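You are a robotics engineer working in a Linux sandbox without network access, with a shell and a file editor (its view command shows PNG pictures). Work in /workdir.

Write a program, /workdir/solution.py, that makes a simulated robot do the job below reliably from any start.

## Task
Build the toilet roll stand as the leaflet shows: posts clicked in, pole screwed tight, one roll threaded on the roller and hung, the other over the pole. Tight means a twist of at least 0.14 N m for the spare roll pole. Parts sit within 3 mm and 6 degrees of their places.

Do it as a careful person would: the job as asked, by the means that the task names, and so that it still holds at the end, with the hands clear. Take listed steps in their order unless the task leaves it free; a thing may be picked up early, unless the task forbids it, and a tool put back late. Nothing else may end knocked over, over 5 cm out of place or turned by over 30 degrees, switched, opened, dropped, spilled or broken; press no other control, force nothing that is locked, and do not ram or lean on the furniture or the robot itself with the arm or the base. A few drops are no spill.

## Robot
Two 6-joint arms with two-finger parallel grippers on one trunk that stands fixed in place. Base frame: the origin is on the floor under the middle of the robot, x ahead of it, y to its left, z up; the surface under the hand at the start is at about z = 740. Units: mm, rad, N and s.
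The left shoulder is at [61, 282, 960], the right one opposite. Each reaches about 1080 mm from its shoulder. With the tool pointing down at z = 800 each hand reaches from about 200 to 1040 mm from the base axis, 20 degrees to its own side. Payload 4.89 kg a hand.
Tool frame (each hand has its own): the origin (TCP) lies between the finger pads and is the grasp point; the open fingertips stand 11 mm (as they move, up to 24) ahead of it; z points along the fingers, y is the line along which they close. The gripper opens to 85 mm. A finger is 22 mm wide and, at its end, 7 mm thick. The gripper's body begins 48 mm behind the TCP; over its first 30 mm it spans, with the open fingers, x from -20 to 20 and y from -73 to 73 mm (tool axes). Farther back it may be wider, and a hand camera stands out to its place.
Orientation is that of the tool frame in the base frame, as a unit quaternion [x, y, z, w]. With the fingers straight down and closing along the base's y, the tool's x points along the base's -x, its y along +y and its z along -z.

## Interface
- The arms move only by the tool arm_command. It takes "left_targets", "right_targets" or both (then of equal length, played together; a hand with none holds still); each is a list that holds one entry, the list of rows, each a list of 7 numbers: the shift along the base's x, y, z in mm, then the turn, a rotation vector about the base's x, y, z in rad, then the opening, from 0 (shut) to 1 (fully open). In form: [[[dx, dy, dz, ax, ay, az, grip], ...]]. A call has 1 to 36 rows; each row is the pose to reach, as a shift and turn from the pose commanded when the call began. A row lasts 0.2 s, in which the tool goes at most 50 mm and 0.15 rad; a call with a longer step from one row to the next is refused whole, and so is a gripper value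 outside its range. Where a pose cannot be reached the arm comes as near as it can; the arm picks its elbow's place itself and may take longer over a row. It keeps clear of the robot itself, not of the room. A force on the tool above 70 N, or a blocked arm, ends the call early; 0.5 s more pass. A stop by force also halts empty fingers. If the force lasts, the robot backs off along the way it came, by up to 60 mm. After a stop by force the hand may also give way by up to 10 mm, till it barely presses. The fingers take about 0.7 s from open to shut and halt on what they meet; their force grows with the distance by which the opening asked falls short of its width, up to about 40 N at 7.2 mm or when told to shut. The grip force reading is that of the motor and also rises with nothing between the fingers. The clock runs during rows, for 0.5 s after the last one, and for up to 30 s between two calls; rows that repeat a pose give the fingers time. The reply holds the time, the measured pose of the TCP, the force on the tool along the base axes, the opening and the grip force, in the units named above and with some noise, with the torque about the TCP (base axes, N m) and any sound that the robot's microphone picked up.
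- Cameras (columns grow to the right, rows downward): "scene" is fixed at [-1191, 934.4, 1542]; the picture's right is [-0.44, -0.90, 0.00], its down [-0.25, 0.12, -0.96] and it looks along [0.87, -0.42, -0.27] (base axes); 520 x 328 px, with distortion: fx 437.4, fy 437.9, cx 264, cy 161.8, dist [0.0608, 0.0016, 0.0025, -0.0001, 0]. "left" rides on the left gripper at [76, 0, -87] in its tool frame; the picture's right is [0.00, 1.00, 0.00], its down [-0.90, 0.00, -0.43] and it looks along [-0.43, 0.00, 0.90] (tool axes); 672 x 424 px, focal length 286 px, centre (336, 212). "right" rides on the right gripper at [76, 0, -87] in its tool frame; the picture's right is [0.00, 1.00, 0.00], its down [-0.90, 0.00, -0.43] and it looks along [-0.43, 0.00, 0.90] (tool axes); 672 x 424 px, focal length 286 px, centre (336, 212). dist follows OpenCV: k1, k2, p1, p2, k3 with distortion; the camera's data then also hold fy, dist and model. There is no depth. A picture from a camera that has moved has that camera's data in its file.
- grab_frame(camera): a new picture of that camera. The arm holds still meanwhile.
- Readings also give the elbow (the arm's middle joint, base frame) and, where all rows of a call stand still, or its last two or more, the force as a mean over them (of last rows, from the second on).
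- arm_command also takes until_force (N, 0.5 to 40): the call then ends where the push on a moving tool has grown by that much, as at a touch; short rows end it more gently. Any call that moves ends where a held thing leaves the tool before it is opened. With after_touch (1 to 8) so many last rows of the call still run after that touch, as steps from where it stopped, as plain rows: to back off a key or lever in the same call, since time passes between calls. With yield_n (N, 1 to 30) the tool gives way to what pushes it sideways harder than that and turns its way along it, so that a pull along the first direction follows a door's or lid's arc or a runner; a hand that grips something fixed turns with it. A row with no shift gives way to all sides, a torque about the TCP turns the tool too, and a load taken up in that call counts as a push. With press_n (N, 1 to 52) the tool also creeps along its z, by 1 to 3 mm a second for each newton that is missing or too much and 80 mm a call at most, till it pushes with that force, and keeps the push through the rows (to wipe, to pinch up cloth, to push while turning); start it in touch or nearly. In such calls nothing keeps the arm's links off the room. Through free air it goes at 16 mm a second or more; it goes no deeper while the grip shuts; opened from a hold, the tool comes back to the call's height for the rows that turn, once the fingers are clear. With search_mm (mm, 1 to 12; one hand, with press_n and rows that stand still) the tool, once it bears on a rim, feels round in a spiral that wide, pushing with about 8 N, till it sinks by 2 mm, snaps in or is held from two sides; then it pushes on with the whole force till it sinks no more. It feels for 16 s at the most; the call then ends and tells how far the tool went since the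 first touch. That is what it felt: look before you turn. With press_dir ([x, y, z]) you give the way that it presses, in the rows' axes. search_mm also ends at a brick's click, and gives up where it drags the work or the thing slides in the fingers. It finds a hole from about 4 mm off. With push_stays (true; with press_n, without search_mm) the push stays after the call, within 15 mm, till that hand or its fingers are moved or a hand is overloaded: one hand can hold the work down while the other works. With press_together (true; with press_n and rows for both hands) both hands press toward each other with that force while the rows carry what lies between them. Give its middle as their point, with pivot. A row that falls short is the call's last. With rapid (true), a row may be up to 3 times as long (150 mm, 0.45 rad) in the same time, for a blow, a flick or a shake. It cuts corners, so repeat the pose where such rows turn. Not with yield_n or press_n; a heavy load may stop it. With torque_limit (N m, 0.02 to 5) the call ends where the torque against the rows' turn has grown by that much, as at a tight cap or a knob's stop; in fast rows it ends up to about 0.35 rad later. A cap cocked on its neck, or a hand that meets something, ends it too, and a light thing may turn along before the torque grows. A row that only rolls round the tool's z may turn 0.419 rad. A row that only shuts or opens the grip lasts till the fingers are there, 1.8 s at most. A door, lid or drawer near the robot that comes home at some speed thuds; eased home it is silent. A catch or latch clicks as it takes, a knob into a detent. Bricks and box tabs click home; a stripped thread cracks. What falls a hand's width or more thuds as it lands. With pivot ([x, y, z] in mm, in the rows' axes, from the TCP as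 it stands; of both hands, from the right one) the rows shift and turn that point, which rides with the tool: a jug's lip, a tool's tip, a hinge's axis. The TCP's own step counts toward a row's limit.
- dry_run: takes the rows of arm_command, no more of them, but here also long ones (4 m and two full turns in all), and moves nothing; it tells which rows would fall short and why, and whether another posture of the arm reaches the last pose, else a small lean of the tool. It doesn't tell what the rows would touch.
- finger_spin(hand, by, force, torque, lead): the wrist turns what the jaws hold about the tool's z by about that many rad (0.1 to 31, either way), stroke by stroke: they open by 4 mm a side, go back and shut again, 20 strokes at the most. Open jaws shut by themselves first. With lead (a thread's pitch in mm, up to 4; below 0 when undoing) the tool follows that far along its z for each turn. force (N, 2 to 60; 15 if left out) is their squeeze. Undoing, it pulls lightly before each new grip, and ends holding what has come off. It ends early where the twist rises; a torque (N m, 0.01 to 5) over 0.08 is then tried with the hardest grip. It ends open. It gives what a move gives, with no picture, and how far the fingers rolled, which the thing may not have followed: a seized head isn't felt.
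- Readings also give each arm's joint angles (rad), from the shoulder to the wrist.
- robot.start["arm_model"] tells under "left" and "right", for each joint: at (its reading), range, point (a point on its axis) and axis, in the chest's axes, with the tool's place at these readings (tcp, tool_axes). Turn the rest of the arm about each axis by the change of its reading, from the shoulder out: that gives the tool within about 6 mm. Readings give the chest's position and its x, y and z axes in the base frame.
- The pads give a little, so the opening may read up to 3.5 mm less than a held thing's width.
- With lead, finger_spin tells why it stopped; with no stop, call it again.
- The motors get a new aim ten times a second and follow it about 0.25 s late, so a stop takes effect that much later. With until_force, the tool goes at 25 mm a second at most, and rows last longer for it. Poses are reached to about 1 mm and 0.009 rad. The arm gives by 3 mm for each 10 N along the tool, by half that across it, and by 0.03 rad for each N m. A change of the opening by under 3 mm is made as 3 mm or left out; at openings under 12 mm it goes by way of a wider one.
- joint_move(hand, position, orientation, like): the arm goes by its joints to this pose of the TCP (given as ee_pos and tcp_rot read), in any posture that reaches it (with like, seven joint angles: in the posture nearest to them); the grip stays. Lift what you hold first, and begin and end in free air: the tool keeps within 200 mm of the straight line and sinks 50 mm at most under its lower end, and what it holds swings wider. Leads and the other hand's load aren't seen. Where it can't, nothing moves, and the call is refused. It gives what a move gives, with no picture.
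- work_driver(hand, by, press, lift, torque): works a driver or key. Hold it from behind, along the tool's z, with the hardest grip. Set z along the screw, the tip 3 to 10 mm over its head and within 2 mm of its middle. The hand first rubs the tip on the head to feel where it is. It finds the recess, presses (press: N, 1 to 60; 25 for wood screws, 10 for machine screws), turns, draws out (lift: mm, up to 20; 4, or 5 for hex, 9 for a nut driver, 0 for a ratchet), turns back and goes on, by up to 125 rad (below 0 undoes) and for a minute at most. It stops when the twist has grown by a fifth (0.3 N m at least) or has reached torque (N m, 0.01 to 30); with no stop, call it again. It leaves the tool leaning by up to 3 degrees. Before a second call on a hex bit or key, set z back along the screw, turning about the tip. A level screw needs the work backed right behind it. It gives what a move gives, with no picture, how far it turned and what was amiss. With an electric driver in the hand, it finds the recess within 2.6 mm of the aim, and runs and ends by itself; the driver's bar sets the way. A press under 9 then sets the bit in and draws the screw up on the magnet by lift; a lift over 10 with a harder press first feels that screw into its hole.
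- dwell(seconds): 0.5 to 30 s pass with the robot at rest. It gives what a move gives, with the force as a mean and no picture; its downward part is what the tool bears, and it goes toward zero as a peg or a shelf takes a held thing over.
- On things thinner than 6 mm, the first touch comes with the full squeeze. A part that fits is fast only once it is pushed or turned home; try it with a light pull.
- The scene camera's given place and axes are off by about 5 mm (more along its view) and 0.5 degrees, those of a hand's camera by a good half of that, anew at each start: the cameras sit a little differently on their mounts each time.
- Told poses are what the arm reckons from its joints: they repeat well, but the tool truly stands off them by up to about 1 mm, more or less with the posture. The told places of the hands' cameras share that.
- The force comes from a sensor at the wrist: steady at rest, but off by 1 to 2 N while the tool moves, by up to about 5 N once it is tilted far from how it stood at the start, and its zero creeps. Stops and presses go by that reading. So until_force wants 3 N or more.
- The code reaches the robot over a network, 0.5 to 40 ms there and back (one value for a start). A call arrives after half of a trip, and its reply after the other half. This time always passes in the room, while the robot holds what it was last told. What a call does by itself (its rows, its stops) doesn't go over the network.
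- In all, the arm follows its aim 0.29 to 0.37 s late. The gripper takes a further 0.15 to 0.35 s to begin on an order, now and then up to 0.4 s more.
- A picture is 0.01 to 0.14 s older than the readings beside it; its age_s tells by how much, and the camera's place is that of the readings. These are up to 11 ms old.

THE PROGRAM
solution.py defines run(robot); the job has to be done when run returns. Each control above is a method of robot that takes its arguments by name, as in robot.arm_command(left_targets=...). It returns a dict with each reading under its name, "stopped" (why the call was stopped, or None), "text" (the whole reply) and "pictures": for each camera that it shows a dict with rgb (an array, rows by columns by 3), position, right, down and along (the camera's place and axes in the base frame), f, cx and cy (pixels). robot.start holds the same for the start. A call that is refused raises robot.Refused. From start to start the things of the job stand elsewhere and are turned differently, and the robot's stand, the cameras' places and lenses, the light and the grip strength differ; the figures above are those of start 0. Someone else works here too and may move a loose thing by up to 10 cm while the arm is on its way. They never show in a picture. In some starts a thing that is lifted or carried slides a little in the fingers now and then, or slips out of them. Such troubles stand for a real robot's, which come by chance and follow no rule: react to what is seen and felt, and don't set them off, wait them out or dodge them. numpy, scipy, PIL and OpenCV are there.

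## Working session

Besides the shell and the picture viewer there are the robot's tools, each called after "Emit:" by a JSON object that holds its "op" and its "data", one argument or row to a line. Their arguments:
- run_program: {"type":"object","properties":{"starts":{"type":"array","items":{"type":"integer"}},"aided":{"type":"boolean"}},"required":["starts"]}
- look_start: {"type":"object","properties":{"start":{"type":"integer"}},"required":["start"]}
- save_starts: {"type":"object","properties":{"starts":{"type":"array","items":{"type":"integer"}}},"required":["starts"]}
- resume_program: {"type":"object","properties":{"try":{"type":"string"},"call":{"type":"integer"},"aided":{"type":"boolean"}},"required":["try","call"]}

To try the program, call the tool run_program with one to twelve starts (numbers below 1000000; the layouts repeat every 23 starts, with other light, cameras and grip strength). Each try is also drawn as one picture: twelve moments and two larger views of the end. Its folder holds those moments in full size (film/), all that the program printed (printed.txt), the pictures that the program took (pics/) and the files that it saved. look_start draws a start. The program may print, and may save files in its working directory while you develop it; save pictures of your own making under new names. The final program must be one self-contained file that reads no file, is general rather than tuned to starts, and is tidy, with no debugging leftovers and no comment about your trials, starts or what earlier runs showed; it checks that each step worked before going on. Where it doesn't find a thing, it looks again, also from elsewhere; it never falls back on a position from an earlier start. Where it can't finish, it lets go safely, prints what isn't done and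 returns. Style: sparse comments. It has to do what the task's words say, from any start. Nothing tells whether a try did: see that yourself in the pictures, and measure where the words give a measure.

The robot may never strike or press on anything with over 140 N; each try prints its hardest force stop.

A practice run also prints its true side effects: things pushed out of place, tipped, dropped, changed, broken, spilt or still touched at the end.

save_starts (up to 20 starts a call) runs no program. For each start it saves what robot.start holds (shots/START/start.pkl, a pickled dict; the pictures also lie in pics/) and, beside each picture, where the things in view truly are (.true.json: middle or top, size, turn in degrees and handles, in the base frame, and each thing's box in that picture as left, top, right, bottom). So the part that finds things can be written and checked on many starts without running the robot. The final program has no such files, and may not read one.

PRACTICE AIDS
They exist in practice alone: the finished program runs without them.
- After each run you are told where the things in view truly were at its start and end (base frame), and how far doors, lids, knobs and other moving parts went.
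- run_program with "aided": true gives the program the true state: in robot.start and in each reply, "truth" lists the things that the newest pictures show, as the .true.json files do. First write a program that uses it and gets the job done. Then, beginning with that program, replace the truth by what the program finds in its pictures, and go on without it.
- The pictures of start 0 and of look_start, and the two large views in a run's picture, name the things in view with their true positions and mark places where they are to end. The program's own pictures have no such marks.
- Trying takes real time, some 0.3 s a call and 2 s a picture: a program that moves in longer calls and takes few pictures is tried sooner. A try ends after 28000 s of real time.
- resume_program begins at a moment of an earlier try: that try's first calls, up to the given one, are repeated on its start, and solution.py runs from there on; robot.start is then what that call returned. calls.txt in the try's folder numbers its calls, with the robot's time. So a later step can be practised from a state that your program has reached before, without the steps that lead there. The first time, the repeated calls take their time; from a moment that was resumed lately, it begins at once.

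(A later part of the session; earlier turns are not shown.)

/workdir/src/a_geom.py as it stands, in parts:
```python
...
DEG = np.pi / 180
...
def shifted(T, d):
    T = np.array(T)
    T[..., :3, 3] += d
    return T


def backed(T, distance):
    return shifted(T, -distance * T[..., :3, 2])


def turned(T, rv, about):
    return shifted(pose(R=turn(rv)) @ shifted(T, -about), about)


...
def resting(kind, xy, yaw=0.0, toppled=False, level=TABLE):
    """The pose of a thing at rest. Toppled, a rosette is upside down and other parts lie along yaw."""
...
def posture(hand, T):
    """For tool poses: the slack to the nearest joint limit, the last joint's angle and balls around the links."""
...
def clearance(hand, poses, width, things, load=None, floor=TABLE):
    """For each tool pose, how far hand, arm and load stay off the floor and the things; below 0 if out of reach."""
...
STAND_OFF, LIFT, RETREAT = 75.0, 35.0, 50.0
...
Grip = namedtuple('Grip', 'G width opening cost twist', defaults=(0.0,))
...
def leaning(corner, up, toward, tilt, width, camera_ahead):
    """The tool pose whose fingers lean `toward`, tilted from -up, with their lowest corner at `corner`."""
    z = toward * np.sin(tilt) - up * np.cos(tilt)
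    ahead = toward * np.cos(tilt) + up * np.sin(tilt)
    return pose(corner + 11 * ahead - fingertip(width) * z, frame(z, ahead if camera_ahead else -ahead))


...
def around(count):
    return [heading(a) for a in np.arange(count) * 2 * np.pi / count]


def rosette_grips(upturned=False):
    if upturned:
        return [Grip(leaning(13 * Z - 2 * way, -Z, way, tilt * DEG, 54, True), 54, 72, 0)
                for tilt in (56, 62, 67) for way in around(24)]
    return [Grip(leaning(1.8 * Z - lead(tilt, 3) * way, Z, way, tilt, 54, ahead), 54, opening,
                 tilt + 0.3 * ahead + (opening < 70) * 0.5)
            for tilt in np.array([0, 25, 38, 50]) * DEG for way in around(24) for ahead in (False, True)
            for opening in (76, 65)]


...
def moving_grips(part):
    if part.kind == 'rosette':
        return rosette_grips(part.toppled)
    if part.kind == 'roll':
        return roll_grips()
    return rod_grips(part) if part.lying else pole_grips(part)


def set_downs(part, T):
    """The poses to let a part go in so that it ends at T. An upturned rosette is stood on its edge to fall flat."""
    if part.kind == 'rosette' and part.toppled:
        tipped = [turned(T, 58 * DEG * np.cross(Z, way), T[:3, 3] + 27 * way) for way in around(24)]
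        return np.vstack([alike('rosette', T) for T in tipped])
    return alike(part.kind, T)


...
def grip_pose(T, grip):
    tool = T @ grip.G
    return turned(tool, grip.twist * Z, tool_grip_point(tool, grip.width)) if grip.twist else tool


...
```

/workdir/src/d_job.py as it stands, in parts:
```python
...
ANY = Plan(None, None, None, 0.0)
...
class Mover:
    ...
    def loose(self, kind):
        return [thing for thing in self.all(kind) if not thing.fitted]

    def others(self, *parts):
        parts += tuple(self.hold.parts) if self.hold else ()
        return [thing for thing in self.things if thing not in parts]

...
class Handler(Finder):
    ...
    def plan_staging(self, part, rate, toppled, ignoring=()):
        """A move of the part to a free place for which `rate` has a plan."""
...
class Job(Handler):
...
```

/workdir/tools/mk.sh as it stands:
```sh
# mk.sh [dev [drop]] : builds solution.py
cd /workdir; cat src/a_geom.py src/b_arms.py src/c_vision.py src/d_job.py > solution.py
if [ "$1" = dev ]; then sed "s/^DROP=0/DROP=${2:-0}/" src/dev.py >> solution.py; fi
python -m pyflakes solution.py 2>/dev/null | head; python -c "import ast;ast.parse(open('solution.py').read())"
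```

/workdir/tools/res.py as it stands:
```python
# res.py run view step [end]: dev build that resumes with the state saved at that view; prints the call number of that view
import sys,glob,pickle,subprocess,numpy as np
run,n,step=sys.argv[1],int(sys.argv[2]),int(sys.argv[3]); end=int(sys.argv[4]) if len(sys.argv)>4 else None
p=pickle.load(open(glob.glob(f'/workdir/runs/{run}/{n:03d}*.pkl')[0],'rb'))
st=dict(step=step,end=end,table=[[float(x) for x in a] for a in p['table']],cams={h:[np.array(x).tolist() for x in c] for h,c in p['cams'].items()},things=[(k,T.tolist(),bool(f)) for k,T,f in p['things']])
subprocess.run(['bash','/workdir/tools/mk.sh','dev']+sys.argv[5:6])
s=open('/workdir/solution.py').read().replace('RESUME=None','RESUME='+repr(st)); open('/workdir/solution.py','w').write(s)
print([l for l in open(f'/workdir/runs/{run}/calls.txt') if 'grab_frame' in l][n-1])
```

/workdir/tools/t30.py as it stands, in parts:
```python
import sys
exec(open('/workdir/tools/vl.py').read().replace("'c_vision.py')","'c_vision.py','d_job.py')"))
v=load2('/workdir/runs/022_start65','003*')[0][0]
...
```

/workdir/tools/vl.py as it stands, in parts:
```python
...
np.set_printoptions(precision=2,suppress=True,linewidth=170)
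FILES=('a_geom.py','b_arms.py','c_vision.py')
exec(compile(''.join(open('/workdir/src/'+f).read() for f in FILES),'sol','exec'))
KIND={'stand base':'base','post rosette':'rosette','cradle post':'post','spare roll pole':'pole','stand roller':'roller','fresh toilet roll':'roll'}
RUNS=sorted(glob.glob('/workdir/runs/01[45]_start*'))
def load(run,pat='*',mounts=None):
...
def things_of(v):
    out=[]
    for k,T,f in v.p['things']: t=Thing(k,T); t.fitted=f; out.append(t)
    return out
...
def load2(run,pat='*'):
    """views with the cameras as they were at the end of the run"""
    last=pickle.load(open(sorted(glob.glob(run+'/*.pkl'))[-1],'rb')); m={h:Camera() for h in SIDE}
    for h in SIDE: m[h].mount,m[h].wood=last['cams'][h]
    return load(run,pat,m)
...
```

```bash
cd /workdir && bash tools/mk.sh dev && cat src/c_vision.py
```

```text
# ---------------------------------------------------------------- pictures

class Camera:
    """What is learnt of a hand camera: how it truly sits against its told place, and how the wood looks in it."""

    def __init__(self):
        self.mount, self.wood, self.pads = pose(), None, None

    def learn(self, views):
        """Takes the wood's tint from views of the table, and the mount from where they show the open fingers."""
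        tool, mean = views[0].tool, np.mean([view.picture['rgb'] for view in views], axis=0)
        own, pads = View(dict(views[0].picture, rgb=mean), tool, self), Thing('pads', tool)
        for reach in (8, 2):
            fit(pads, [own], [], reach * np.eye(6)[:3])
        self.mount = np.linalg.inv(own.told) @ tool @ np.linalg.inv(pads.T) @ own.camera
        self.pads = Thing('pads', tool), own
        spots = grid((680, 1100), (-560, 420), TABLE, 12).reshape(-1, 3)
        tints = np.vstack([sample(view.tints, view.project(spots))[view.shows(spots)] for view in views])
        warmth = tints[:, 0] + tints[:, 1]
        self.wood = np.median(tints[warmth > 0.8 * np.percentile(warmth, 80)], axis=0)


class View:
    """A picture of a hand camera; `free` marks the pixels that the gripper, at this width, leaves free."""

    def __init__(self, picture, tool, source, width=None):
        self.picture, self.tool, self.source = picture, tool, source
        self.told = pose(picture['position'], np.c_[picture['right'], picture['down'], picture['along']])
        self.f, self.centre = picture['f'], np.array([picture['cx'], picture['cy']])
        self.colour = cv2.GaussianBlur(np.float32(picture['rgb']), (0, 0), 0.7)
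        self.free = np.ones(self.colour.shape[:2], np.float32)
        self.free[[0, -1]] = self.free[:, [0, -1]] = 0
        if width is not None:
            self.mask_gripper(width / 2, fingertip(width))
        self.free = cv2.erode(self.free, np.ones((5, 5)))

    def mask_gripper(self, pad, tip):
        finger = [(12, pad - 1, tip + 1), (12, pad + 9, tip + 1), (12, pad + 16, tip - 9), (12, pad + 16, tip - 40),
                  (12, pad - 1, tip - 40)]
        links = [(15, pad - 1, tip - 38), (18, pad + 18, tip - 40), (18, pad + 30, tip - 48), (18, 58 + pad / 4, -60),
                 (20, 64, -80), (20, 8 + pad / 4, -62)]
        palm = [(22, 0, -52), (22, 40, -52), (22, 40, -80), (22, 0, -80)]
        for piece, side in itertools.product((finger, links, palm), (1, -1)):
            corners = to_world(self.tool, np.vstack([np.array(piece) * [x, side, 1] for x in (1, -1)]))
            cv2.fillConvexPoly(self.free, cv2.convexHull(np.int32(self.project(corners))), 0)

    def grain(self):
        """The direction of the picture's edges, as the cosine and sine of the doubled angle times their strength."""
        dx, dy = (contrast(cv2.Sobel(self.colour, -1, *order, scale=1 / 8), self.colour) for order in ((1, 0), (0, 1)))
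        xx, xy, yy = (cv2.GaussianBlur((a * b).sum(-1), (0, 0), 0.8) for a, b in ((dx, dx), (dx, dy), (dy, dy)))
        return np.dstack([xx - yy, 2 * xy]) * (self.free / (xx + yy + FAINT ** 2))[..., None]

    def tints(self):
        r, g, b = cv2.split(np.log(self.colour + 6))
        return np.dstack([r - g, g - b, g])

    def evidence(self, material):
        """How much each pixel looks like the material, from about 0 to 1."""
        red, green, light = self.source.wood
        warmth = (self.tints[..., 0] * red + self.tints[..., 1] * green) / (red ** 2 + green ** 2)
        yellow = (self.tints[..., 1] * red - self.tints[..., 0] * green) / np.hypot(red, green)
        grey, brighter = np.clip((0.9 - warmth) / 0.35, 0, 1), self.tints[..., 2] - light
        return np.float32({'brass': lambda: np.clip(yellow / 0.08, -0.6, 1.3),
                           'pine': lambda: np.clip(yellow / 0.1, -0.3, 0.5) + np.clip(brighter, -0.2, 0.4) - grey,
                           'paper': lambda: grey * np.clip(brighter / 0.4, 0, 1),
                           'stone': lambda: grey * np.clip((0.7 - brighter) / 0.4, 0, 1),
                           'grey': lambda: grey}[material]())

    @property
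    def camera(self):
        return self.told @ self.source.mount

    def project(self, points):
        local = to_local(self.camera, points)
        return self.centre + self.f * local[..., :2] / np.maximum(local[..., 2:], 1.0)

    def shows(self, points):
        return sample(self.free, self.project(points)) > 0.99


FAINT = 0.07


def contrast(change, colour):
    """A change of colour against its brightness; a change of tint counts more than one of shade."""
    level = colour + 12
    shade = (change * level).sum(-1, keepdims=True) / (level ** 2).sum(-1, keepdims=True)
    return np.concatenate([shade, 3 * (change - shade * level) / level.mean(-1, keepdims=True)], axis=-1)


def sample(image, pixels):
    flat = np.float32(pixels).reshape(len(pixels), -1, 2)
    return cv2.remap(image, flat, None, cv2.INTER_LINEAR).reshape(pixels.shape[:-1] + image.shape[2:])


def hidden(points, eye, things):
    """Which points the things hide from the eye."""
    rays, blocked = unit(eye - points), np.zeros(len(points), bool)
    for thing in things:
        ahead = ((thing.at - points) * rays).sum(1)
        aside = np.linalg.norm(thing.at - points - ahead[:, None] * rays, axis=1)
        live = np.flatnonzero((aside < thing.size) & (ahead > -thing.size) & ~blocked)
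        travelled = np.maximum(ahead[live] - thing.size, 0.7)
        while len(live):
            distance = thing.distance(points[live] + travelled[:, None] * rays[live])
            blocked[live[distance < -0.15]] = True
            travelled += np.maximum(distance, np.minimum(0.5 + travelled / 3, 5))
            going = (distance >= -0.15) & (travelled < ahead[live] + thing.size)
            live, travelled = live[going], travelled[going]
    return blocked


class Outline:
    """The edges of a thing that a view should show, and the edges that the picture has across them."""

    def __init__(self, thing, view, others, step=4.0):
        eye = view.camera[:3, 3]
        step *= np.linalg.norm(eye - thing.at) / view.f * (1 + thing.size / 150)
        edges = [edge for solid in thing.solids for edge in solid.edges(to_local(thing.T, eye), step)]
        edges = np.vstack(edges)
        points = to_world(thing.T, edges[:, :3])
        along = view.project(points + 0.1 * edges[:, 3:] @ thing.T[:3, :3].T) - view.project(points)
        keep = view.shows(points) & (np.linalg.norm(along, axis=1) > 0.03 * view.f / np.linalg.norm(eye - thing.at))
        self.count = len(points)
        keep[keep] = ~hidden(points[keep], eye, [thing, *others])
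        self.thing, self.view, self.local = thing, view, edges[keep, :3]
        self.points, self.along = points[keep], unit(along[keep])
        self.across, self.pixels = self.along @ [[0, 1], [-1, 0]], view.project(self.points)

    def shift(self, points):
        """How far the edges move across themselves in the picture if their points go there."""
        return ((self.view.project(points) - self.pixels) * self.across).sum(-1)

    def peaks(self, reach):
        """Offsets across each edge, and the strength of the picture's edge at each offset (0 off its crest)."""
        steps = np.arange(-reach - 1, reach + 1.1, 0.5)
        pixels = self.pixels[:, None] + steps[:, None] * self.across[:, None]
        colours = np.mean([sample(self.view.colour, pixels + d * self.along[:, None]) for d in (-1.5, 0, 1.5)], axis=0)
        level = (colours[:, 2:] + colours[:, :-2]) / 2
        slope = np.linalg.norm(contrast(colours[:, 2:] - colours[:, :-2], level), axis=-1)
        steep = slope * (level.mean(-1) + 12)
        before, middle, after = steep[:, :-2], steep[:, 1:-1], steep[:, 2:]
        crest = (middle > before) & (middle >= after) & (sample(self.view.free, pixels[:, 2:-2]) > 0.99)
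        offsets = steps[2:-2] + crest * 0.25 * (after - before) / np.maximum(2 * middle - before - after, 1e-6)
        return offsets, crest * (slope ** 2 / (slope ** 2 + FAINT ** 2))[:, 1:-1]

    def agreement(self, twists, about, blur):
        """For each small move of the thing, how well its edges then lie along those of the picture."""
        basis = self.view.project(swept(self.points, 0.01 * np.eye(6), about)) - self.pixels
        pixels = self.pixels + (twists @ basis.reshape(6, -1) / 0.01).reshape(len(twists), -1, 2)
        grain = sample(cv2.GaussianBlur(self.view.grain, (0, 0), blur), pixels)
        x, y = self.across.T
        return grain.reshape(len(twists), -1) @ np.c_[x * x - y * y, 2 * x * y].ravel()


def moved(T, twist, about):
    return shifted(turned(T, twist[3:], about), twist[:3])


def swept(points, twists, about):
    return points + twists[:, None, :3] + np.cross(twists[:, None, 3:], points - about)


def nearest_edges(outline, width):
    """For each edge point: the likely offset of the picture's edge, and how much to trust it."""
    offsets, strength = outline.peaks(np.ceil(2.5 * width))
    weights = strength * np.exp(-0.5 * (offsets / width) ** 2)
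    best = weights.argmax(1)[:, None]
    return np.take_along_axis(offsets, best, 1)[:, 0], weights.max(1)


def outlines_of(thing, views, others):
    return [outline for outline in (Outline(thing, view, others) for view in views) if len(outline.points) > 8]


def fit(thing, views, others, freedoms, about=None):
    """Moves the thing, by up to each of the twists in `freedoms`, onto its edges; returns the share that is found."""
    about = thing.middle if about is None else about
    chance, start = np.random.default_rng(0), thing.T
    amounts = np.zeros(len(freedoms))
    for spread, blur in ((1, 2.0), (0.35, 1.2), (0.15, 0.7)):
        outlines = outlines_of(thing, views, others)
        if not outlines:
            return 0.0
        trials = chance.uniform(-spread, spread, (min(10 ** len(freedoms), 3000), len(freedoms)))
        scores = sum(outline.agreement(trials @ freedoms, about, blur) for outline in outlines)
        amounts += trials[np.argmax(scores * (1 - 0.03 * ((trials + amounts) ** 2).sum(1)))]
        thing.T = moved(start, amounts @ freedoms, about)
    for width in (1.6, 1.2, 1.0, 1.0):
        outlines = outlines_of(thing, views, others)
        if not outlines:
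            return 0.0
        rates = np.hstack([o.shift(swept(o.points, 0.01 * freedoms, about)) / 0.01 for o in outlines])
        offsets, trust = np.hstack([nearest_edges(outline, width) for outline in outlines])
        amounts += np.linalg.solve((rates * trust) @ rates.T + 30 * np.eye(len(freedoms)),
                                   (rates * trust) @ offsets - 30 * amounts)
        thing.T = moved(start, amounts @ freedoms, about)
    return trust.sum() / (len(trust) + 10)


def calibrate(things, views):
    """Refines the cameras' mounts, held to the fingers, together with the places of things that rest on the table."""
    cameras = list(dict.fromkeys(view.source for view in views))
    slides = np.eye(6)[[0, 1, 5]] * [[5], [5], [0.05]]
    misfits = np.array([3, 3, 3, 0.005, 0.005, 0.005])
    size = 6 * len(cameras) + 3 * len(things)
    for width in (3, 2, 1.5, 1.2, 1, 1, 1):
        mounts = [np.r_[camera.mount[:3, 3], rotvec(camera.mount[:3, :3])] / misfits for camera in cameras]
        normal, pull = np.eye(size), -np.r_[np.ravel(mounts), np.zeros(3 * len(things))]
        for thing, view in [*itertools.product(things, views), *(camera.pads for camera in cameras)]:
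            outline = Outline(thing, view, [other for other in things if other is not thing])
            if len(outline.points):
                rates, points = np.zeros((size, len(outline.points))), outline.points
                seen = swept(to_local(view.camera, points), -0.01 * np.diag(misfits), 0)
                rates[6 * cameras.index(view.source):][:6] = outline.shift(to_world(view.camera, seen)) / 0.01
                if thing in things:
                    row = 6 * len(cameras) + 3 * things.index(thing)
                    rates[row:row + 3] = outline.shift(swept(points, 0.01 * slides, thing.at)) / 0.01
                offsets, trust = nearest_edges(outline, width)
                trust /= ((3 if thing in things else 0.7) * width) ** 2
                normal += (rates * trust) @ rates.T
                pull += (rates * trust) @ offsets
        change = np.linalg.solve(normal, pull)
        for camera, amounts in zip(cameras, change[:6 * len(cameras)].reshape(-1, 6)):
            camera.mount = camera.mount @ moved(pose(), amounts * misfits, 0)
        for thing, amounts in zip(things, change[6 * len(cameras):].reshape(-1, 3)):
            thing.T = moved(thing.T, amounts @ slides, thing.at)


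# ---------------------------------------------------------------- finding things

PARTS = {'rosette': 2, 'post': 2, 'pole': 1, 'roller': 1, 'roll': 2}
SURE = {'base': 0.4, 'rosette': 0.38, 'post': 0.38, 'pole': 0.36, 'roller': 0.28, 'roll': 0.35, 'rest': 0.33}
MATERIAL = {'base': 'stone', 'roll': 'paper', 'leaflet': 'grey', 'roller': 'grey', 'rack': 'pine', 'rest': 'pine',
            'pole': 'brass', 'post': 'brass', 'rosette': 'brass'}


def chart(views, masks, material, cells):
    """The evidence for a material at points in the room, as a mean over the views, and how well they show them."""
    total, count = np.zeros((2,) + cells.shape[:-1], np.float32)
    for view, mask in zip(views, masks):
        pixels = view.project(cells)
        weight = sample(mask, pixels) * (300 / np.linalg.norm(cells - view.camera[:3, 3], axis=-1)) ** 4
        total += weight * sample(view.evidence(material), pixels)
        count += weight
    seen = np.minimum(count / 0.05, 1)
    return np.dstack([seen * total / (count + 1e-6), seen])


def uncovered(view, things):
    mask = view.free.copy()
    for thing in things:
        points = thing.surface
        points = points[to_local(view.camera, points)[:, 2] > 30]
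        if len(points) > 3:
            cv2.fillConvexPoly(mask, cv2.convexHull(np.int32(view.project(points))), 0)
    return mask


def find_table(views):
    """The x and y spans of the wooden top."""
    cells = grid((350, 1500), (-1050, 850), TABLE, 5)
    wood = np.max([sample((view.evidence('grey') < 0.3) * view.free, view.project(cells)) for view in views], axis=0)
    labels, _ = ndimage.label(ndimage.binary_opening(wood > 0.5, iterations=3))
    top = labels == np.argmax(np.bincount(labels[labels > 0]))
    xs, ys = cells[top.sum(1) > 40, 0, 0], cells[0, top.sum(0) > 30, 1]
    return (xs[0], xs[-1]), (ys[0], ys[-1])


def stands_out(evidence, thing, yaw, step):
    """For each cell: by how much the evidence within the thing's plan, put there, exceeds that around it."""
    offsets = grid(*[step * np.ceil(thing.size / step + 8) * np.array([-1, 1])] * 2, 0, step)
    plan = np.zeros(offsets.shape[:2], np.uint8)
    for solid in thing.solids:
        corners = (to_world(thing.T, solid.skin(6.0)) - offsets[0, 0])[:, 1::-1] / step
        cv2.fillConvexPoly(plan, cv2.convexHull(np.int32(np.round(corners))), 1)
    away = ndimage.distance_transform_edt(1 - plan) * step
    around, left = (away > 3) & (away < 14), offsets @ heading(yaw + np.pi / 2) > 0
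    zones = [plan, around & left, around & ~left]
    if thing.kind == 'roll' and not thing.lying:
        radius = np.linalg.norm(offsets, axis=-1)
        zones = [(radius > CORE + 4) & (plan > 0), radius < CORE - 3]
    sums = [cv2.filter2D(evidence, -1, np.float32(zone / zone.sum()), borderType=cv2.BORDER_CONSTANT) for zone in zones]
    inside, *beside = [zone[..., 0] / (zone[..., 1] + 0.02) for zone in sums]
    if thing.kind == 'leaflet':
        beside = [np.mean(beside, axis=0)]
    return (inside - np.max(beside, axis=0)) * np.clip(np.min([zone[..., 1] for zone in sums], axis=0) / 0.7, 0, 1)


def candidates(kind, toppled, level, views, masks, area, count):
    """The likeliest poses of a kind within the area, each with its strength."""
    def posed(xy, yaw):
        return Thing(kind, resting(kind, xy, yaw, toppled, level))

    model = posed((0, 0), 0)
    step, low, high = 4.0 if model.size > 170 else 2.0, *np.percentile(model.surface[:, 2], (0, 100))
    heights = [{'base': high, 'rack': high, 'leaflet': low}.get(kind, low + 0.55 * (high - low))]
    if not model.lying:
        heights = {'roll': [high], 'pole': np.linspace(low + 40, high - 14, 6)}.get(kind, heights)
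    yaws = DEG * {'base': np.arange(0, 180, 4), 'rack': np.arange(0, 180, 10), 'rest': np.arange(0, 180, 15),
                  'leaflet': np.arange(-24, 25, 3)}.get(kind, np.arange(0, 180 if model.lying else 1, 10))
    cells = grid(*area, 0, step)
    evidence = np.mean([chart(views, masks, MATERIAL[kind], cells + z * Z) for z in heights], axis=0)
    scores = np.array([stands_out(evidence, posed((0, 0), yaw), yaw, step) for yaw in yaws])
    best, found = scores.max(0), []
    while len(found) < count and best.max() > 0.15:
        i, k = np.unravel_index(best.argmax(), best.shape)
        flips = (0, np.pi) if kind in ('base', 'post') or (kind == 'pole' and toppled) else (0,)
        found.append([(best[i, k], posed(cells[i, k, :2], yaws[scores[:, i, k].argmax()] + flip)) for flip in flips])
        best[np.linalg.norm(cells - cells[i, k], axis=-1) < 25] = 0
    return [pair for pairs in found for pair in pairs]


def sliding(thing, distance, angle):
    """The freedoms of a thing that stays on its support."""
    freedoms = np.eye(6)[[0, 1, 5]] * [[distance], [distance], [min(angle, 1.5 * distance / thing.size)]]
    return freedoms[:2] if thing.kind in ('rosette', 'pole', 'roll') and not thing.lying else freedoms


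def best_views(thing, views, count):
    def worth(view):
        return view.shows(thing.surface).mean() ** 2 / np.linalg.norm(view.camera[:3, 3] - thing.middle)

    return [view for view in sorted(views, key=worth, reverse=True)[:count] if worth(view) > 0]


def variants(rough, known):
    """The ways in which a thing, seen roughly at this pose, may lie: on what is known, flat, or on something unknown."""
    if rough.kind in PARTS:
        yield propped(rough, known)
    yield rough
    if rough.kind == 'roller':
        raised = Thing('roller', shifted(rough.T, 6 * Z))
        raised.leaning = True
        yield raised


def detect(kind, views, known, area, attitudes, count=3, guess=None):
    """Things of a kind, not among the known ones, that the views may show in the area; the clearest first."""
    beneath = ('rack', 'rest') + ('base',) * (kind != 'roller') if kind in PARTS else ()
    masks = [uncovered(view, [thing for thing in known if thing.kind not in beneath]) for view in views]
    guesses = [(0.4, guess)] if guess else []
    for toppled, level in itertools.product(attitudes, (TABLE, BASE_TOP) if kind in PARTS else (TABLE,)):
        guesses += candidates(kind, toppled, level, views, masks, area, count)
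    tried, found = [], []
    for strength, rough in sorted(guesses, key=lambda pair: -pair[0]):
        for thing in list(variants(rough, known)):
            if not any(close(thing.T, T, 4, 0.05 if thing.leaning else 0.15) for T in tried):
                tried.append(thing.T)
                freedoms = np.eye(6) * [5, 5, 4, 0.12, 0.12, 0.12] if thing.leaning else sliding(thing, 9.0, 0.16)
                thing.support = fit(thing, best_views(thing, views, 3), known, freedoms) - 0.04 * thing.leaning
                overlap = np.clip(-2 - distance_to(thing.surface, known).min(), 0, 4)
                found.append((thing.support + 0.3 * min(strength, 0.8) - 0.03 * overlap, thing))
    return [thing for _, thing in sorted(found, key=lambda pair: -pair[0])]


def apart(thing, others):
    """Whether the thing has a place of its own, and is not one of the others seen anew."""
    return (distance_to(thing.surface, others).min() > -9
            and all(np.linalg.norm(thing.middle - other.middle) > 25 for other in others if other.kind == thing.kind))
```

Emit:
{"op": "run_program", "data": {
  "starts": [68,69,70,71,72,73,74,75],
  "aided": true
}}

```text
start 68: the program ran to its end; ended at 999 s after 493 calls; force stops 0; side effects: none; picture: runs/023_start68/film.png
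truly, at the start (base frame, mm): stand base middle [764.0, 46.0, 759.0], turned -92.0 degrees; post rosette middle [608.0, 301.0, 748.0], turned -111.0 degrees; post rosette middle [733.0, 402.0, 748.0], turned 175.0 degrees; stand roller middle [656.0, -280.0, 759.0], turned -90.0 degrees; fresh toilet roll middle [930.0, -419.0, 791.0], turned 0.0 degrees; fresh toilet roll middle [925.0, -218.0, 791.0], turned 76.0 degrees; cradle post middle [725.0, 275.0, 751.0], turned -9.0 degrees; cradle post middle [913.0, 112.0, 751.0], turned 47.0 degrees; spare roll pole middle [880.0, 260.0, 837.0], turned -90.0 degrees
truly, at the end (base frame, mm): stand base middle [764.0, 46.0, 759.0], turned -92.0 degrees; post rosette middle [769.0, 184.0, 768.0], turned 158.0 degrees; post rosette middle [764.0, 47.0, 768.0], turned 83.0 degrees; stand roller middle [767.0, 115.0, 850.0], turned -92.0 degrees; fresh toilet roll middle [760.0, -54.0, 811.0], turned 13.0 degrees; fresh toilet roll middle [767.0, 116.0, 841.0], turned -7.0 degrees; cradle post middle [769.0, 183.0, 813.0], turned -91.0 degrees; cradle post middle [765.0, 48.0, 813.0], turned -91.0 degrees; spare roll pole middle [761.0, -54.0, 837.0], turned -180.0 degrees
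617 the fingers missed the roll
The stand is built.
 ros 0.6 ros 1.0 post 1.1/1 post 0.9/1 pole 0.2 rlr 1.2 hung 0.8 spare 0.8

start 69: the program ran to its end; ended at 879 s after 422 calls; force stops 0; side effects: none; picture: runs/023_start69/film.png
truly, at the start (base frame, mm): stand base middle [823.0, 8.0, 759.0], turned -177.0 degrees; post rosette middle [647.0, 145.0, 748.0], turned 154.0 degrees; post rosette middle [774.0, 226.0, 748.0], turned -152.0 degrees; stand roller middle [709.0, -207.0, 751.0], turned -62.0 degrees; fresh toilet roll middle [898.0, -418.0, 791.0], turned 166.0 degrees; fresh toilet roll middle [904.0, -606.0, 791.0], turned -78.0 degrees; cradle post middle [965.0, 223.0, 751.0], turned -100.0 degrees; cradle post middle [978.0, 366.0, 751.0], turned -133.0 degrees; spare roll pole middle [880.0, 160.0, 837.0], turned -90.0 degrees
truly, at the end (base frame, mm): stand base middle [823.0, 8.0, 759.0], turned -178.0 degrees; post rosette middle [825.0, 8.0, 768.0], turned -8.0 degrees; post rosette middle [961.0, 14.0, 768.0], turned 165.0 degrees; stand roller middle [891.0, 11.0, 850.0], turned 3.0 degrees; fresh toilet roll middle [894.0, 9.0, 841.0], turned 93.0 degrees; fresh toilet roll middle [723.0, 3.0, 811.0], turned 103.0 degrees; cradle post middle [825.0, 8.0, 813.0], turned -176.0 degrees; cradle post middle [961.0, 14.0, 813.0], turned -177.0 degrees; spare roll pole middle [723.0, 4.0, 837.0], turned 110.0 degrees
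The stand is built.
 ros 0.1 ros 0.1 post 0.1/0 post 0.1/1 pole 0.4 rlr 1.9 hung 2.3 spare 0.6

start 70: the program ran to its end; ended at 3191 s after 1106 calls; force stops 0; side effects: none; picture: runs/023_start70/film.png
truly, at the start (base frame, mm): stand base middle [787.0, -6.0, 759.0], turned -88.0 degrees; post rosette middle [999.0, 240.0, 748.0], turned -139.0 degrees; post rosette middle [940.0, 76.0, 748.0], turned -96.0 degrees; stand roller middle [658.0, -130.0, 751.0], turned 83.0 degrees; fresh toilet roll middle [793.0, -278.0, 791.0], turned 114.0 degrees; fresh toilet roll middle [949.0, -448.0, 791.0], turned 158.0 degrees; cradle post middle [752.0, 240.0, 751.0], turned 27.0 degrees; cradle post middle [625.0, 193.0, 751.0], turned -134.0 degrees; spare roll pole middle [880.0, 260.0, 837.0], turned -90.0 degrees
truly, at the end (base frame, mm): stand base middle [787.0, -6.0, 759.0], turned -88.0 degrees; post rosette middle [632.0, 398.0, 748.0], turned 75.0 degrees; post rosette middle [787.0, -5.0, 768.0], turned 176.0 degrees; stand roller middle [658.0, -130.0, 751.0], turned 83.0 degrees; fresh toilet roll middle [793.0, -278.0, 791.0], turned 114.0 degrees; fresh toilet roll middle [949.0, -448.0, 791.0], turned 158.0 degrees; cradle post middle [752.0, 240.0, 751.0], turned 27.0 degrees; cradle post middle [625.0, 193.0, 751.0], turned -134.0 degrees; spare roll pole middle [880.0, 260.0, 837.0], turned -90.0 degrees
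200 the rosette slipped out of the fingers
603 the rosette could not be taken
933 the rosette could not be taken
1283 the rosette could not be taken
1618 the rosette could not be taken
1919 the rosette could not be taken
2243 the rosette could not be taken
2558 the rosette could not be taken
2866 the rosette could not be taken
3184 the rosette could not be taken
Not done: a rosette and all that follows, as the rosette could not be taken.
 ros ? ros 1.0 post ? post ? pole ? rlr ? hung ? spare ?

start 71: the program ran to its end; ended at 912 s after 416 calls; force stops 0; side effects: none; picture: runs/023_start71/film.png
truly, at the start (base frame, mm): stand base middle [790.0, -150.0, 759.0], turned -90.0 degrees; post rosette middle [940.0, -23.0, 748.0], turned -102.0 degrees; post rosette middle [1019.0, 44.0, 748.0], turned 82.0 degrees; stand roller middle [779.0, -580.0, 751.0], turned -132.0 degrees; fresh toilet roll middle [628.0, -132.0, 791.0], turned -40.0 degrees; fresh toilet roll middle [901.0, -421.0, 791.0], turned 113.0 degrees; cradle post middle [643.0, 125.0, 751.0], turned 133.0 degrees; cradle post middle [771.0, 156.0, 751.0], turned -10.0 degrees; spare roll pole middle [880.0, 110.0, 837.0], turned -90.0 degrees
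truly, at the end (base frame, mm): stand base middle [790.0, -150.0, 759.0], turned -90.0 degrees; post rosette middle [790.0, -14.0, 768.0], turned 167.0 degrees; post rosette middle [791.0, -150.0, 768.0], turned 81.0 degrees; stand roller middle [791.0, -82.0, 850.0], turned -90.0 degrees; fresh toilet roll middle [791.0, -81.0, 841.0], turned 0.0 degrees; fresh toilet roll middle [790.0, -250.0, 811.0], turned 22.0 degrees; cradle post middle [790.0, -12.0, 813.0], turned 88.0 degrees; cradle post middle [790.0, -148.0, 813.0], turned -89.0 degrees; spare roll pole middle [790.0, -250.0, 837.0], turned -178.0 degrees
The stand is built.
 ros 2.0 ros 2.2 post 0.0/-2 post 0.0/1 pole 0.0 rlr 2.2 hung 1.4 spare 0.0

start 72: the program ran to its end; ended at 911 s after 426 calls; force stops 0; side effects: none; picture: runs/023_start72/film.png
truly, at the start (base frame, mm): stand base middle [806.0, 28.0, 759.0], turned 141.0 degrees; post rosette middle [831.0, 464.0, 748.0], turned -129.0 degrees; post rosette middle [980.0, 256.0, 748.0], turned 57.0 degrees; stand roller middle [707.0, -281.0, 756.0], turned -30.0 degrees; fresh toilet roll middle [865.0, -251.0, 791.0], turned -12.0 degrees; fresh toilet roll middle [957.0, -444.0, 791.0], turned 128.0 degrees; cradle post middle [791.0, 283.0, 751.0], turned -80.0 degrees; cradle post middle [626.0, 315.0, 751.0], turned 160.0 degrees; spare roll pole middle [880.0, 260.0, 837.0], turned -90.0 degrees
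truly, at the end (base frame, mm): stand base middle [806.0, 28.0, 759.0], turned 141.0 degrees; post rosette middle [912.0, -60.0, 768.0], turned 176.0 degrees; post rosette middle [808.0, 27.0, 768.0], turned 17.0 degrees; stand roller middle [859.0, -15.0, 850.0], turned -39.0 degrees; fresh toilet roll middle [861.0, -16.0, 841.0], turned 51.0 degrees; fresh toilet roll middle [729.0, 91.0, 811.0], turned -88.0 degrees; cradle post middle [807.0, 27.0, 813.0], turned 140.0 degrees; spare roll pole middle [728.0, 91.0, 837.0], turned 129.0 degrees
The stand is built.
 ros 1.0 ros 0.5 post 0.6/-1 post 0.5/-1 pole 0.7 rlr 1.8 hung 0.9 spare 0.5

start 73: the program ran to its end; ended at 875 s after 424 calls; force stops 0; side effects: none; picture: runs/023_start73/film.png
truly, at the start (base frame, mm): stand base middle [790.0, 0.0, 759.0], turned -90.0 degrees; post rosette middle [646.0, 208.0, 748.0], turned 73.0 degrees; post rosette middle [751.0, 375.0, 748.0], turned -115.0 degrees; stand roller middle [645.0, -97.0, 751.0], turned 116.0 degrees; fresh toilet roll middle [795.0, -277.0, 791.0], turned -85.0 degrees; fresh toilet roll middle [954.0, -124.0, 791.0], turned 4.0 degrees; cradle post middle [756.0, 280.0, 751.0], turned -26.0 degrees; cradle post middle [947.0, 58.0, 751.0], turned 60.0 degrees; spare roll pole middle [880.0, 260.0, 837.0], turned -90.0 degrees
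truly, at the end (base frame, mm): stand base middle [790.0, 0.0, 759.0], turned -90.0 degrees; post rosette middle [791.0, 138.0, 768.0], turned -17.0 degrees; post rosette middle [791.0, 1.0, 768.0], turned 155.0 degrees; stand roller middle [790.0, 68.0, 850.0], turned -90.0 degrees; fresh toilet roll middle [789.0, 70.0, 841.0], turned -180.0 degrees; fresh toilet roll middle [790.0, -100.0, 811.0], turned -51.0 degrees; cradle post middle [790.0, 2.0, 813.0], turned 90.0 degrees; cradle post middle [790.0, 138.0, 813.0], turned 91.0 degrees; spare roll pole middle [790.0, -100.0, 837.0], turned -177.0 degrees
The stand is built.
 ros 1.5 ros 1.4 post 0.5/1 post 0.0/-0 pole 0.3 rlr 2.0 hung 0.8 spare 0.3

start 74: the program ran to its end; ended at 897 s after 417 calls; force stops 0; side effects: none; picture: runs/023_start74/film.png
truly, at the start (base frame, mm): stand base middle [797.0, -8.0, 759.0], turned 164.0 degrees; post rosette middle [761.0, 303.0, 748.0], turned 178.0 degrees; post rosette middle [967.0, 235.0, 748.0], turned 91.0 degrees; stand roller middle [609.0, -266.0, 751.0], turned 98.0 degrees; fresh toilet roll middle [812.0, -248.0, 791.0], turned 81.0 degrees; fresh toilet roll middle [914.0, -404.0, 791.0], turned -33.0 degrees; cradle post middle [745.0, 190.0, 751.0], turned -90.0 degrees; cradle post middle [1054.0, 309.0, 751.0], turned 91.0 degrees; spare roll pole middle [880.0, 260.0, 837.0], turned -90.0 degrees
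truly, at the end (base frame, mm): stand base middle [798.0, -8.0, 759.0], turned 164.0 degrees; post rosette middle [931.0, -47.0, 768.0], turned 101.0 degrees; post rosette middle [801.0, -9.0, 768.0], turned -91.0 degrees; stand roller middle [864.0, -28.0, 850.0], turned 164.0 degrees; fresh toilet roll middle [865.0, -28.0, 841.0], turned 74.0 degrees; fresh toilet roll middle [703.0, 20.0, 811.0], turned -150.0 degrees; cradle post middle [930.0, -47.0, 813.0], turned 163.0 degrees; cradle post middle [800.0, -8.0, 813.0], turned 163.0 degrees; spare roll pole middle [702.0, 21.0, 837.0], turned 120.0 degrees
The stand is built.
 ros 0.7 ros 1.2 post 0.4/-1 post 0.6/-1 pole 0.7 rlr 1.1 hung 0.2 spare 1.0

start 75: the program ran to its end; ended at 1015 s after 468 calls; force stops 0; side effects: none; picture: runs/023_start75/film.png
truly, at the start (base frame, mm): stand base middle [928.0, -107.0, 759.0], turned -96.0 degrees; post rosette middle [725.0, 230.0, 748.0], turned -119.0 degrees; post rosette middle [951.0, 298.0, 748.0], turned -103.0 degrees; stand roller middle [602.0, -407.0, 751.0], turned -77.0 degrees; fresh toilet roll middle [721.0, -169.0, 791.0], turned -105.0 degrees; fresh toilet roll middle [848.0, -443.0, 791.0], turned -125.0 degrees; cradle post middle [740.0, 99.0, 751.0], turned -152.0 degrees; cradle post middle [772.0, -22.0, 751.0], turned -134.0 degrees; spare roll pole middle [880.0, 160.0, 837.0], turned -90.0 degrees
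truly, at the end (base frame, mm): stand base middle [895.0, -105.0, 759.0], turned -96.0 degrees; post rosette middle [909.0, 32.0, 768.0], turned -171.0 degrees; post rosette middle [894.0, -103.0, 768.0], turned -169.0 degrees; stand roller middle [903.0, -37.0, 850.0], turned 84.0 degrees; fresh toilet roll middle [902.0, -35.0, 841.0], turned 174.0 degrees; fresh toilet roll middle [884.0, -205.0, 811.0], turned 61.0 degrees; cradle post middle [910.0, 32.0, 813.0], turned -96.0 degrees; cradle post middle [895.0, -103.0, 813.0], turned -96.0 degrees; spare roll pole middle [884.0, -205.0, 837.0], turned -153.0 degrees
The stand is built.
 ros 0.2 ros 1.2 post 0.2/0 post 0.2/0 pole 0.6 rlr 1.6 hung 0.7 spare 0.6
```

```bash
cd /workdir && head -60 runs/023_start70/log.txt | cut -c1-200; du -sh runs; df -h /workdir | tail -1
```

```text
   0.0 == survey
  75.2 roll[ 794.5 -278.4  791. ]0.66 roll[ 951.3 -448.2  791. ]0.62 leaflet[1068.1    7.5  745. ]0.76 base[788.3  -6.1 760. ]0.64 pole[880.  260.4 760. ]0.69 rack[882.1 320.  740. ]0.58 rosette[999.4
  75.2 == bring_base_near
  75.2 == fit_rosette
 114.5 inspect #16 rosette [940.7  76.1 748. ] ax 1.00 lean False moved 0.5 err [0.7 0.1 0. ] yaw -96.0 tilt 0
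 114.5 PICK rosette [940.7  76.1 740. ] left tilt 25/25 tw 0 -> [788.2  -4.1 760. ]
 119.8    refit #17 rosette x1 0.75 by [ 0.1 -0.1  0. ] err [0.8 0.1 0. ] yaw -96.0 tilt 0
 119.8    refit #17 rosette x3 0.74 by [ 0. -0.  0.] err [0.7 0.1 0. ] yaw -96.0 tilt 0
 127.7    width 53.8 for 54.0
 133.1    refit #18 base x1 0.62 by [-0.5  0.2  0. ] err [0.8 0.1 1. ] yaw -88.0 tilt 0
 136.3    lowered rosette 17.5
 139.9    lowered rosette 17.4
 143.3    lowered rosette 17.3
 146.9    lowered rosette 16.8
 151.7    lowered rosette 8.4
 155.4    refit #19 rosette x1 0.71 by [ 0.1 -1.7  0. ] err [ 1.1 -0.7  0. ] yaw 176.0 tilt 0
 155.4 == fit_rosette
 180.8 inspect #21 rosette [999.6 240.  748. ] ax 1.00 lean False moved 1.2 err [ 0.6 -0.   0. ] yaw -139.0 tilt 0
 180.8 PICK rosette [999.6 240.  740. ] left tilt 38/38 tw 0 -> [782.4 131.9 760. ]
 190.0    refit #22 rosette x1 0.74 by [ 0.5 -0.2  0. ] err [ 1.1 -0.2  0. ] yaw -139.0 tilt 0
 190.0    refit #22 rosette x3 0.70 by [ 0.2 -0.   0. ] err [ 0.8 -0.1  0. ] yaw -139.0 tilt 0
 197.9    width 52.8 for 54.0
 200.0 STOP stopped in row 5 (left hand): the held thing left the tool; the commanded pose is now the measured one
 200.0 ['heard: thud']
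 200.0 SETBACK the rosette slipped out of the fingers
 240.9 inspect #26 rosette [1024.5  225.1  748. ] ax -1.00 lean False moved 36.0 err [0.5 0.1 0. ] yaw 85.0 tilt 180
 263.7 inspect #28 rosette [1024.4  225.3  748. ] ax -1.00 lean False moved 0.2 err [0.4 0.3 0. ] yaw 85.0 tilt 180
 263.7 RAKE rosette [1024.4  225.3  748. ]
 309.6 inspect #30 rosette [1006.   265.6  748. ] ax -1.00 lean False moved 4.5
 309.6 RAKE rosette [1006.   265.6  748. ]
 357.9 inspect #32 rosette [984.8 303.1 748. ] ax -1.00 lean False moved 1.7
 357.9 RAKE rosette [984.8 303.1 748. ]
 399.1 inspect #34 rosette [974.8 309.9 748. ] ax -1.00 lean False moved 8.6 err [-0.2 -0.1  0. ] yaw 87.0 tilt 180
 399.1 RAKE rosette [974.8 309.9 748. ]
 442.3 inspect #36 rosette [969.2 321.4 748. ] ax -1.00 lean False moved 8.6 err [ 0.2 -0.6  0. ] yaw 87.0 tilt 180
 442.3 RAKE rosette [969.2 321.4 748. ]
 485.5 inspect #38 rosette [963.5 332.1 748. ] ax -1.00 lean False moved 8.2
 485.5 RAKE rosette [963.5 332.1 748. ]
 530.9 inspect #40 rosette [968.  375.3 748. ] ax -1.00 lean False moved 4.4 err [ 0.  -0.7  0. ] yaw 86.0 tilt 180
 530.9 RAKE rosette [968.  375.3 748. ]
 572.7 inspect #42 rosette [963.1 386.3 748. ] ax -1.00 lean False moved 8.6
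 572.7 RAKE rosette [963.1 386.3 748. ]
 602.6 SETBACK the rosette could not be taken
 614.6 inspect #44 rosette [943.  423.5 748. ] ax -1.00 lean False moved 1.0 err [ 1.  -0.5  0. ] yaw 88.0 tilt 180
 627.5 inspect #46 rosette [942.8 423.6 748. ] ax -1.00 lean False moved 0.2 err [ 0.8 -0.4  0. ] yaw 88.0 tilt 180
 627.5 RAKE rosette [942.8 423.6 748. ]
 664.7 inspect #48 rosette [922.3 461.1 748. ] ax -1.00 lean False moved 1.2
 664.7 RAKE rosette [922.3 461.1 748. ]
 699.9 inspect #50 rosette [879.4 461.7 748. ] ax -1.00 lean False moved 0.6 err [ 0.4 -0.3  0. ] yaw 87.0 tilt 180
 699.9 RAKE rosette [879.4 461.7 748. ]
 735.2 inspect #52 rosette [799.6 462.7 748. ] ax -1.00 lean False moved 23.9 err [ 0.6 -0.3  0. ] yaw 75.0 tilt 180
 735.2 RAKE rosette [799.6 462.7 748. ]
 771.8 inspect #54 rosette [715.3 463.  748. ] ax -1.00 lean False moved 28.2
 771.8 RAKE rosette [715.3 463.  748. ]
 810.5 inspect #56 rosette [635.7 463.1 748. ] ax -1.00 lean False moved 23.6 err [0.7 0.1 0. ] yaw 75.0 tilt 180
 810.5 RAKE rosette [635.7 463.1 748. ]
 855.5 inspect #58 rosette [635.9 395.7 748. ] ax -1.00 lean False moved 32.7
 855.5 RAKE rosette [635.9 395.7 748. ]
 897.3 inspect #60 rosette [635.8 461.8 748. ] ax -1.00 lean False moved 30.6 err [-0.2 -0.2  0. ] yaw 75.0 tilt 180
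 897.3 RAKE rosette [635.8 461.8 748. ]
5.8G	runs
/dev/vda        252G  7.2G   74G   9% /
```

```bash
cd /workdir && export OMP_NUM_THREADS=1 && cat > tools/jl.py <<'E'
import sys
exec(open('/workdir/tools/vl.py').read().replace("'c_vision.py')","'c_vision.py','d_job.py')"))
class R: start={}
def job_at(run,n):
    v=load2('/workdir/runs/'+run,f'{n:03d}*')[0][0]
    j=Job(R()); j.things=things_of(v); j.table=v.p['table']; return j
E
cat > tools/t31.py <<'E'
exec(open('/workdir/tools/jl.py').read())
j=job_at('023_start70',52); part=j.loose('rosette')[0]; print(part.T)
grips=moving_grips(part); others=j.others(part)
picks=np.array([grip_pose(part.T,g) for g in grips])
T=resting('rosette',(800,400)); goals=set_downs(part,T)
for hand in ('left',):
    sl=np.min([posture(hand, P)[0] for P in (picks, backed(picks, STAND_OFF), shifted(picks, LIFT * Z))], 0)
    for i in range(0,len(grips),2):
        if sl[i]>0.05:
            places=goals@grips[i].G; lv=np.flatnonzero((abs(places[:, 2, 1]) < 0.12) & (places[:, 2, 2] < -0.3))
            s2=posture(hand,places[lv])[0] if len(lv) else np.zeros(0)
            way_in=np.array([backed(picks[i], d) for d in (0, 20)])
            ok=places[lv][s2>0.05]
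            wo=[clearance(hand,np.array([shifted(p, d * Z) for d in (6, 35)] + [backed(p, d) for d in (20, RETREAT)]),68,[]).min() for p in ok]
            print(i,np.degrees(np.arccos(-picks[i,2,2])).round(),sl[i].round(2),'snug',clearance(hand,way_in,72,[part]).round(1),len(lv),len(ok),np.unique(np.round(np.degrees(np.arccos(-ok[:,2,2])))),np.unique(np.round(wo)))
E
python tools/t31.py
```

```text
[[  1.    -0.    -0.   823.54]
 [ -0.    -1.     0.   462.04]
 [ -0.     0.    -1.   756.  ]
 [  0.     0.     0.     1.  ]]
2 56.0 0.38 snug [ 5.7 15.5] 24 17 [66.] [-100.  -25.  -23.  -22.  -19.]
4 56.0 0.26 snug [ 5.7 15.5] 24 17 [66.] [-100.  -25.  -23.  -22.  -19.]
6 56.0 0.38 snug [ 5.7 15.5] 24 17 [66.] [-100.  -25.  -23.  -22.  -19.]
18 56.0 0.26 snug [ 5.7 15.5] 24 17 [66.] [-100.  -25.  -23.  -22.  -19.]
20 56.0 0.35 snug [ 5.7 15.5] 24 17 [66.] [-100.  -25.  -23.  -22.  -19.]
22 56.0 0.09 snug [ 5.7 15.5] 24 17 [66.] [-100.  -25.  -23.  -22.  -19.]
26 62.0 0.3 snug [-2.  9.] 24 17 [60.] [-100.   -5.]
28 62.0 0.17 snug [ 5.2 14.6] 24 17 [60.] [-100.   -5.]
30 62.0 0.33 snug [ 5.2 14.6] 24 17 [60.] [-100.   -5.]
42 62.0 0.17 snug [ 5.2 14.6] 24 17 [60.] [-100.   -5.]
44 62.0 0.28 snug [ 1.9 13. ] 24 17 [60.] [-100.   -5.]
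46 62.0 0.06 snug [-18.4  -8.9] 24 17 [60.] [-100.   -5.]
50 67.0 0.24 snug [-29.  -19.6] 24 17 [55.] [8.]
52 67.0 0.09 snug [-1.6  6.2] 24 17 [55.] [8.]
54 67.0 0.3 snug [-1.6  6.2] 24 17 [55.] [8.]
66 67.0 0.1 snug [-1.6  6.2] 24 17 [55.] [8.]
68 67.0 0.22 snug [-25.4 -15.8] 24 17 [55.] [8.]
```

```bash
cd /workdir && export OMP_NUM_THREADS=1 && python - <<'E'
import re
p='src/a_geom.py'; s=open(p).read()
s=s.replace("""Grip(leaning(13 * Z - 2 * way, -Z, way, tilt * DEG, 54, True), 54, 72, 0)
                for tilt in (56, 62, 67) for way in around(24)]""","""Grip(leaning(13 * Z + 5 * way, -Z, way, tilt * DEG, 54, True), 54, 72, abs(tilt - 62) / 5)
                for tilt in (60, 62, 64) for way in around(24)]""")
s=s.replace("turned(T, 58 * DEG * np.cross(Z, way)","turned(T, 63 * DEG * np.cross(Z, way)")
open(p,'w').write(s)
E
cat > tools/t31.py <<'E'
exec(open('/workdir/tools/jl.py').read())
j=job_at('023_start70',28); part=j.loose('rosette')[0]
for xy in [(1024,225),(1000,260),(960,330),(900,300),(800,400),(640,400),(640,-200),(620,0),(1000,-100),(950,-100)]:
    part.T=resting('rosette',xy,0,True); t=time.time()
    p=j.plan_staging(part,lambda m:ANY,False)
    print(xy,round(time.time()-t,1),p and (p.hand,p.goal[:3,3],p.cost))
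E
python tools/t31.py
```

```text
(1024, 225) 0.1 ('left', array([811.74, 502.  , 764.06]), np.float64(1.9243144597407789))
(1000, 260) 0.0 ('left', array([811.74, 502.  , 764.06]), np.float64(1.3198007521480162))
(960, 330) 0.8 None
(900, 300) 0.9 None
(800, 400) 0.1 ('left', array([781.74, 442.  , 764.06]), np.float64(1.171024613259071))
(640, 400) 0.0 ('left', array([781.74, 442.  , 764.06]), np.float64(0.0))
(640, -200) 0.1 ('right', array([ 781.74, -428.  ,  764.06]), np.float64(2.242973103536621))
(620, 0) 0.1 ('left', array([627.42,  11.58, 764.06]), np.float64(1.2343161090990213))
(1000, -100) 0.5 None
(950, -100) 0.8 None
```

```bash
cd /workdir && python tools/res.py 023_start70 26 3 4
```

```text
130 241.0 s grab_frame
```

Emit:
{"op": "resume_program", "data": {
  "try": "023_start70",
  "call": 130,
  "aided": true
}}

```text
start 70: the program ran to its end; ended at 362 s after 67 calls; force stops 0; side effects: none; picture: runs/024_start70/film.png
truly, at the start (base frame, mm): stand base middle [787.0, -6.0, 759.0], turned -88.0 degrees; post rosette middle [999.0, 240.0, 748.0], turned -139.0 degrees; post rosette middle [940.0, 76.0, 748.0], turned -96.0 degrees; stand roller middle [658.0, -130.0, 751.0], turned 83.0 degrees; fresh toilet roll middle [793.0, -278.0, 791.0], turned 114.0 degrees; fresh toilet roll middle [949.0, -448.0, 791.0], turned 158.0 degrees; cradle post middle [752.0, 240.0, 751.0], turned 27.0 degrees; cradle post middle [625.0, 193.0, 751.0], turned -134.0 degrees; spare roll pole middle [880.0, 260.0, 837.0], turned -90.0 degrees
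truly, at the end (base frame, mm): stand base middle [787.0, -6.0, 759.0], turned -88.0 degrees; post rosette middle [783.0, 132.0, 768.0], turned 84.0 degrees; post rosette middle [787.0, -5.0, 768.0], turned 176.0 degrees; stand roller middle [658.0, -130.0, 751.0], turned 83.0 degrees; fresh toilet roll middle [793.0, -278.0, 791.0], turned 114.0 degrees; fresh toilet roll middle [949.0, -448.0, 791.0], turned 158.0 degrees; cradle post middle [752.0, 240.0, 751.0], turned 27.0 degrees; cradle post middle [625.0, 193.0, 751.0], turned -134.0 degrees; spare roll pole middle [880.0, 260.0, 837.0], turned -90.0 degrees
The stand is built.
 ros 1.6 ros 1.0 post ? post ? pole ? rlr ? hung ? spare ?
```

```bash
cd /workdir && cut -c1-160 runs/024_start70/log.txt; grep -h "lowered rosette" runs/02[13]_*/log.txt | awk '{print $4}' | sort -n | tr '\n' ' '
```

```text
 241.0 == fit_rosette
 278.4 inspect #4 rosette [1024.3  225.2  748. ] ax -1.00 lean False moved 36.0 err [0.3 0.2 0. ] yaw 85.0 tilt 180
 278.4 PICK rosette [1024.3  225.2  756. ] left tilt 62/55 tw 0 -> [811.7 502.  764.1]
 293.6    refit #5 rosette x1 0.75 by [-0.3 -0.3  0. ] err [-0. -0.  0.] yaw 85.0 tilt 180
 293.6    refit #5 rosette x3 0.73 by [-0.2 -0.1  0. ] err [0.1 0.1 0. ] yaw 85.0 tilt 180
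 301.6    width 52.8 for 54.0
 316.3    lowered rosette -1.1
 328.7 inspect #7 rosette [802.7 505.  748. ] ax 1.00 lean False moved 25.7 err [0.7 0.  0. ] yaw 172.0 tilt 0
 328.7 PICK rosette [802.7 505.  740. ] left tilt 0/0 tw 0 -> [782.4 131.9 760. ]
 333.6    refit #8 rosette x1 0.72 by [0.5 0.2 0. ] err [1.1 0.2 0. ] yaw 172.0 tilt 0
 333.6    refit #8 rosette x3 0.71 by [0.2 0.1 0. ] err [0.9 0.1 0. ] yaw 172.0 tilt 0
 341.4    width 53.1 for 54.0
 347.7    refit #9 base x1 0.62 by [ 0.4 -0.6  0. ] err [ 1.4 -0.6  1. ] yaw -88.0 tilt 0
 353.5    lowered rosette 0.5
 357.2    refit #10 rosette x1 0.75 by [1. 0. 0.] err [ 0.5 -0.4  0. ] yaw 84.0 tilt 0
 357.2 == <lambda>
 361.0 == <lambda>
 361.8 END ros 1.6 ros 1.0 post ? post ? pole ? rlr ? hung ? spare ?
-0.9 -0.5 -0.2 -0.2 -0.1 -0.1 0.0 0.1 0.1 0.1 0.1 0.2 0.2 0.3 0.3 0.3 0.3 0.4 0.4 0.4 0.5 0.5 0.5 0.6 0.6 0.7 0.7 0.7 0.8 7.4 8.4 16.8 17.1 17.1 17.3 17.4 17.5 
```

```bash
cd /workdir && bash tools/mk.sh dev 0.5 && rm -rf runs/00* runs/01[0-3]_*
```

```text
(no output)
```

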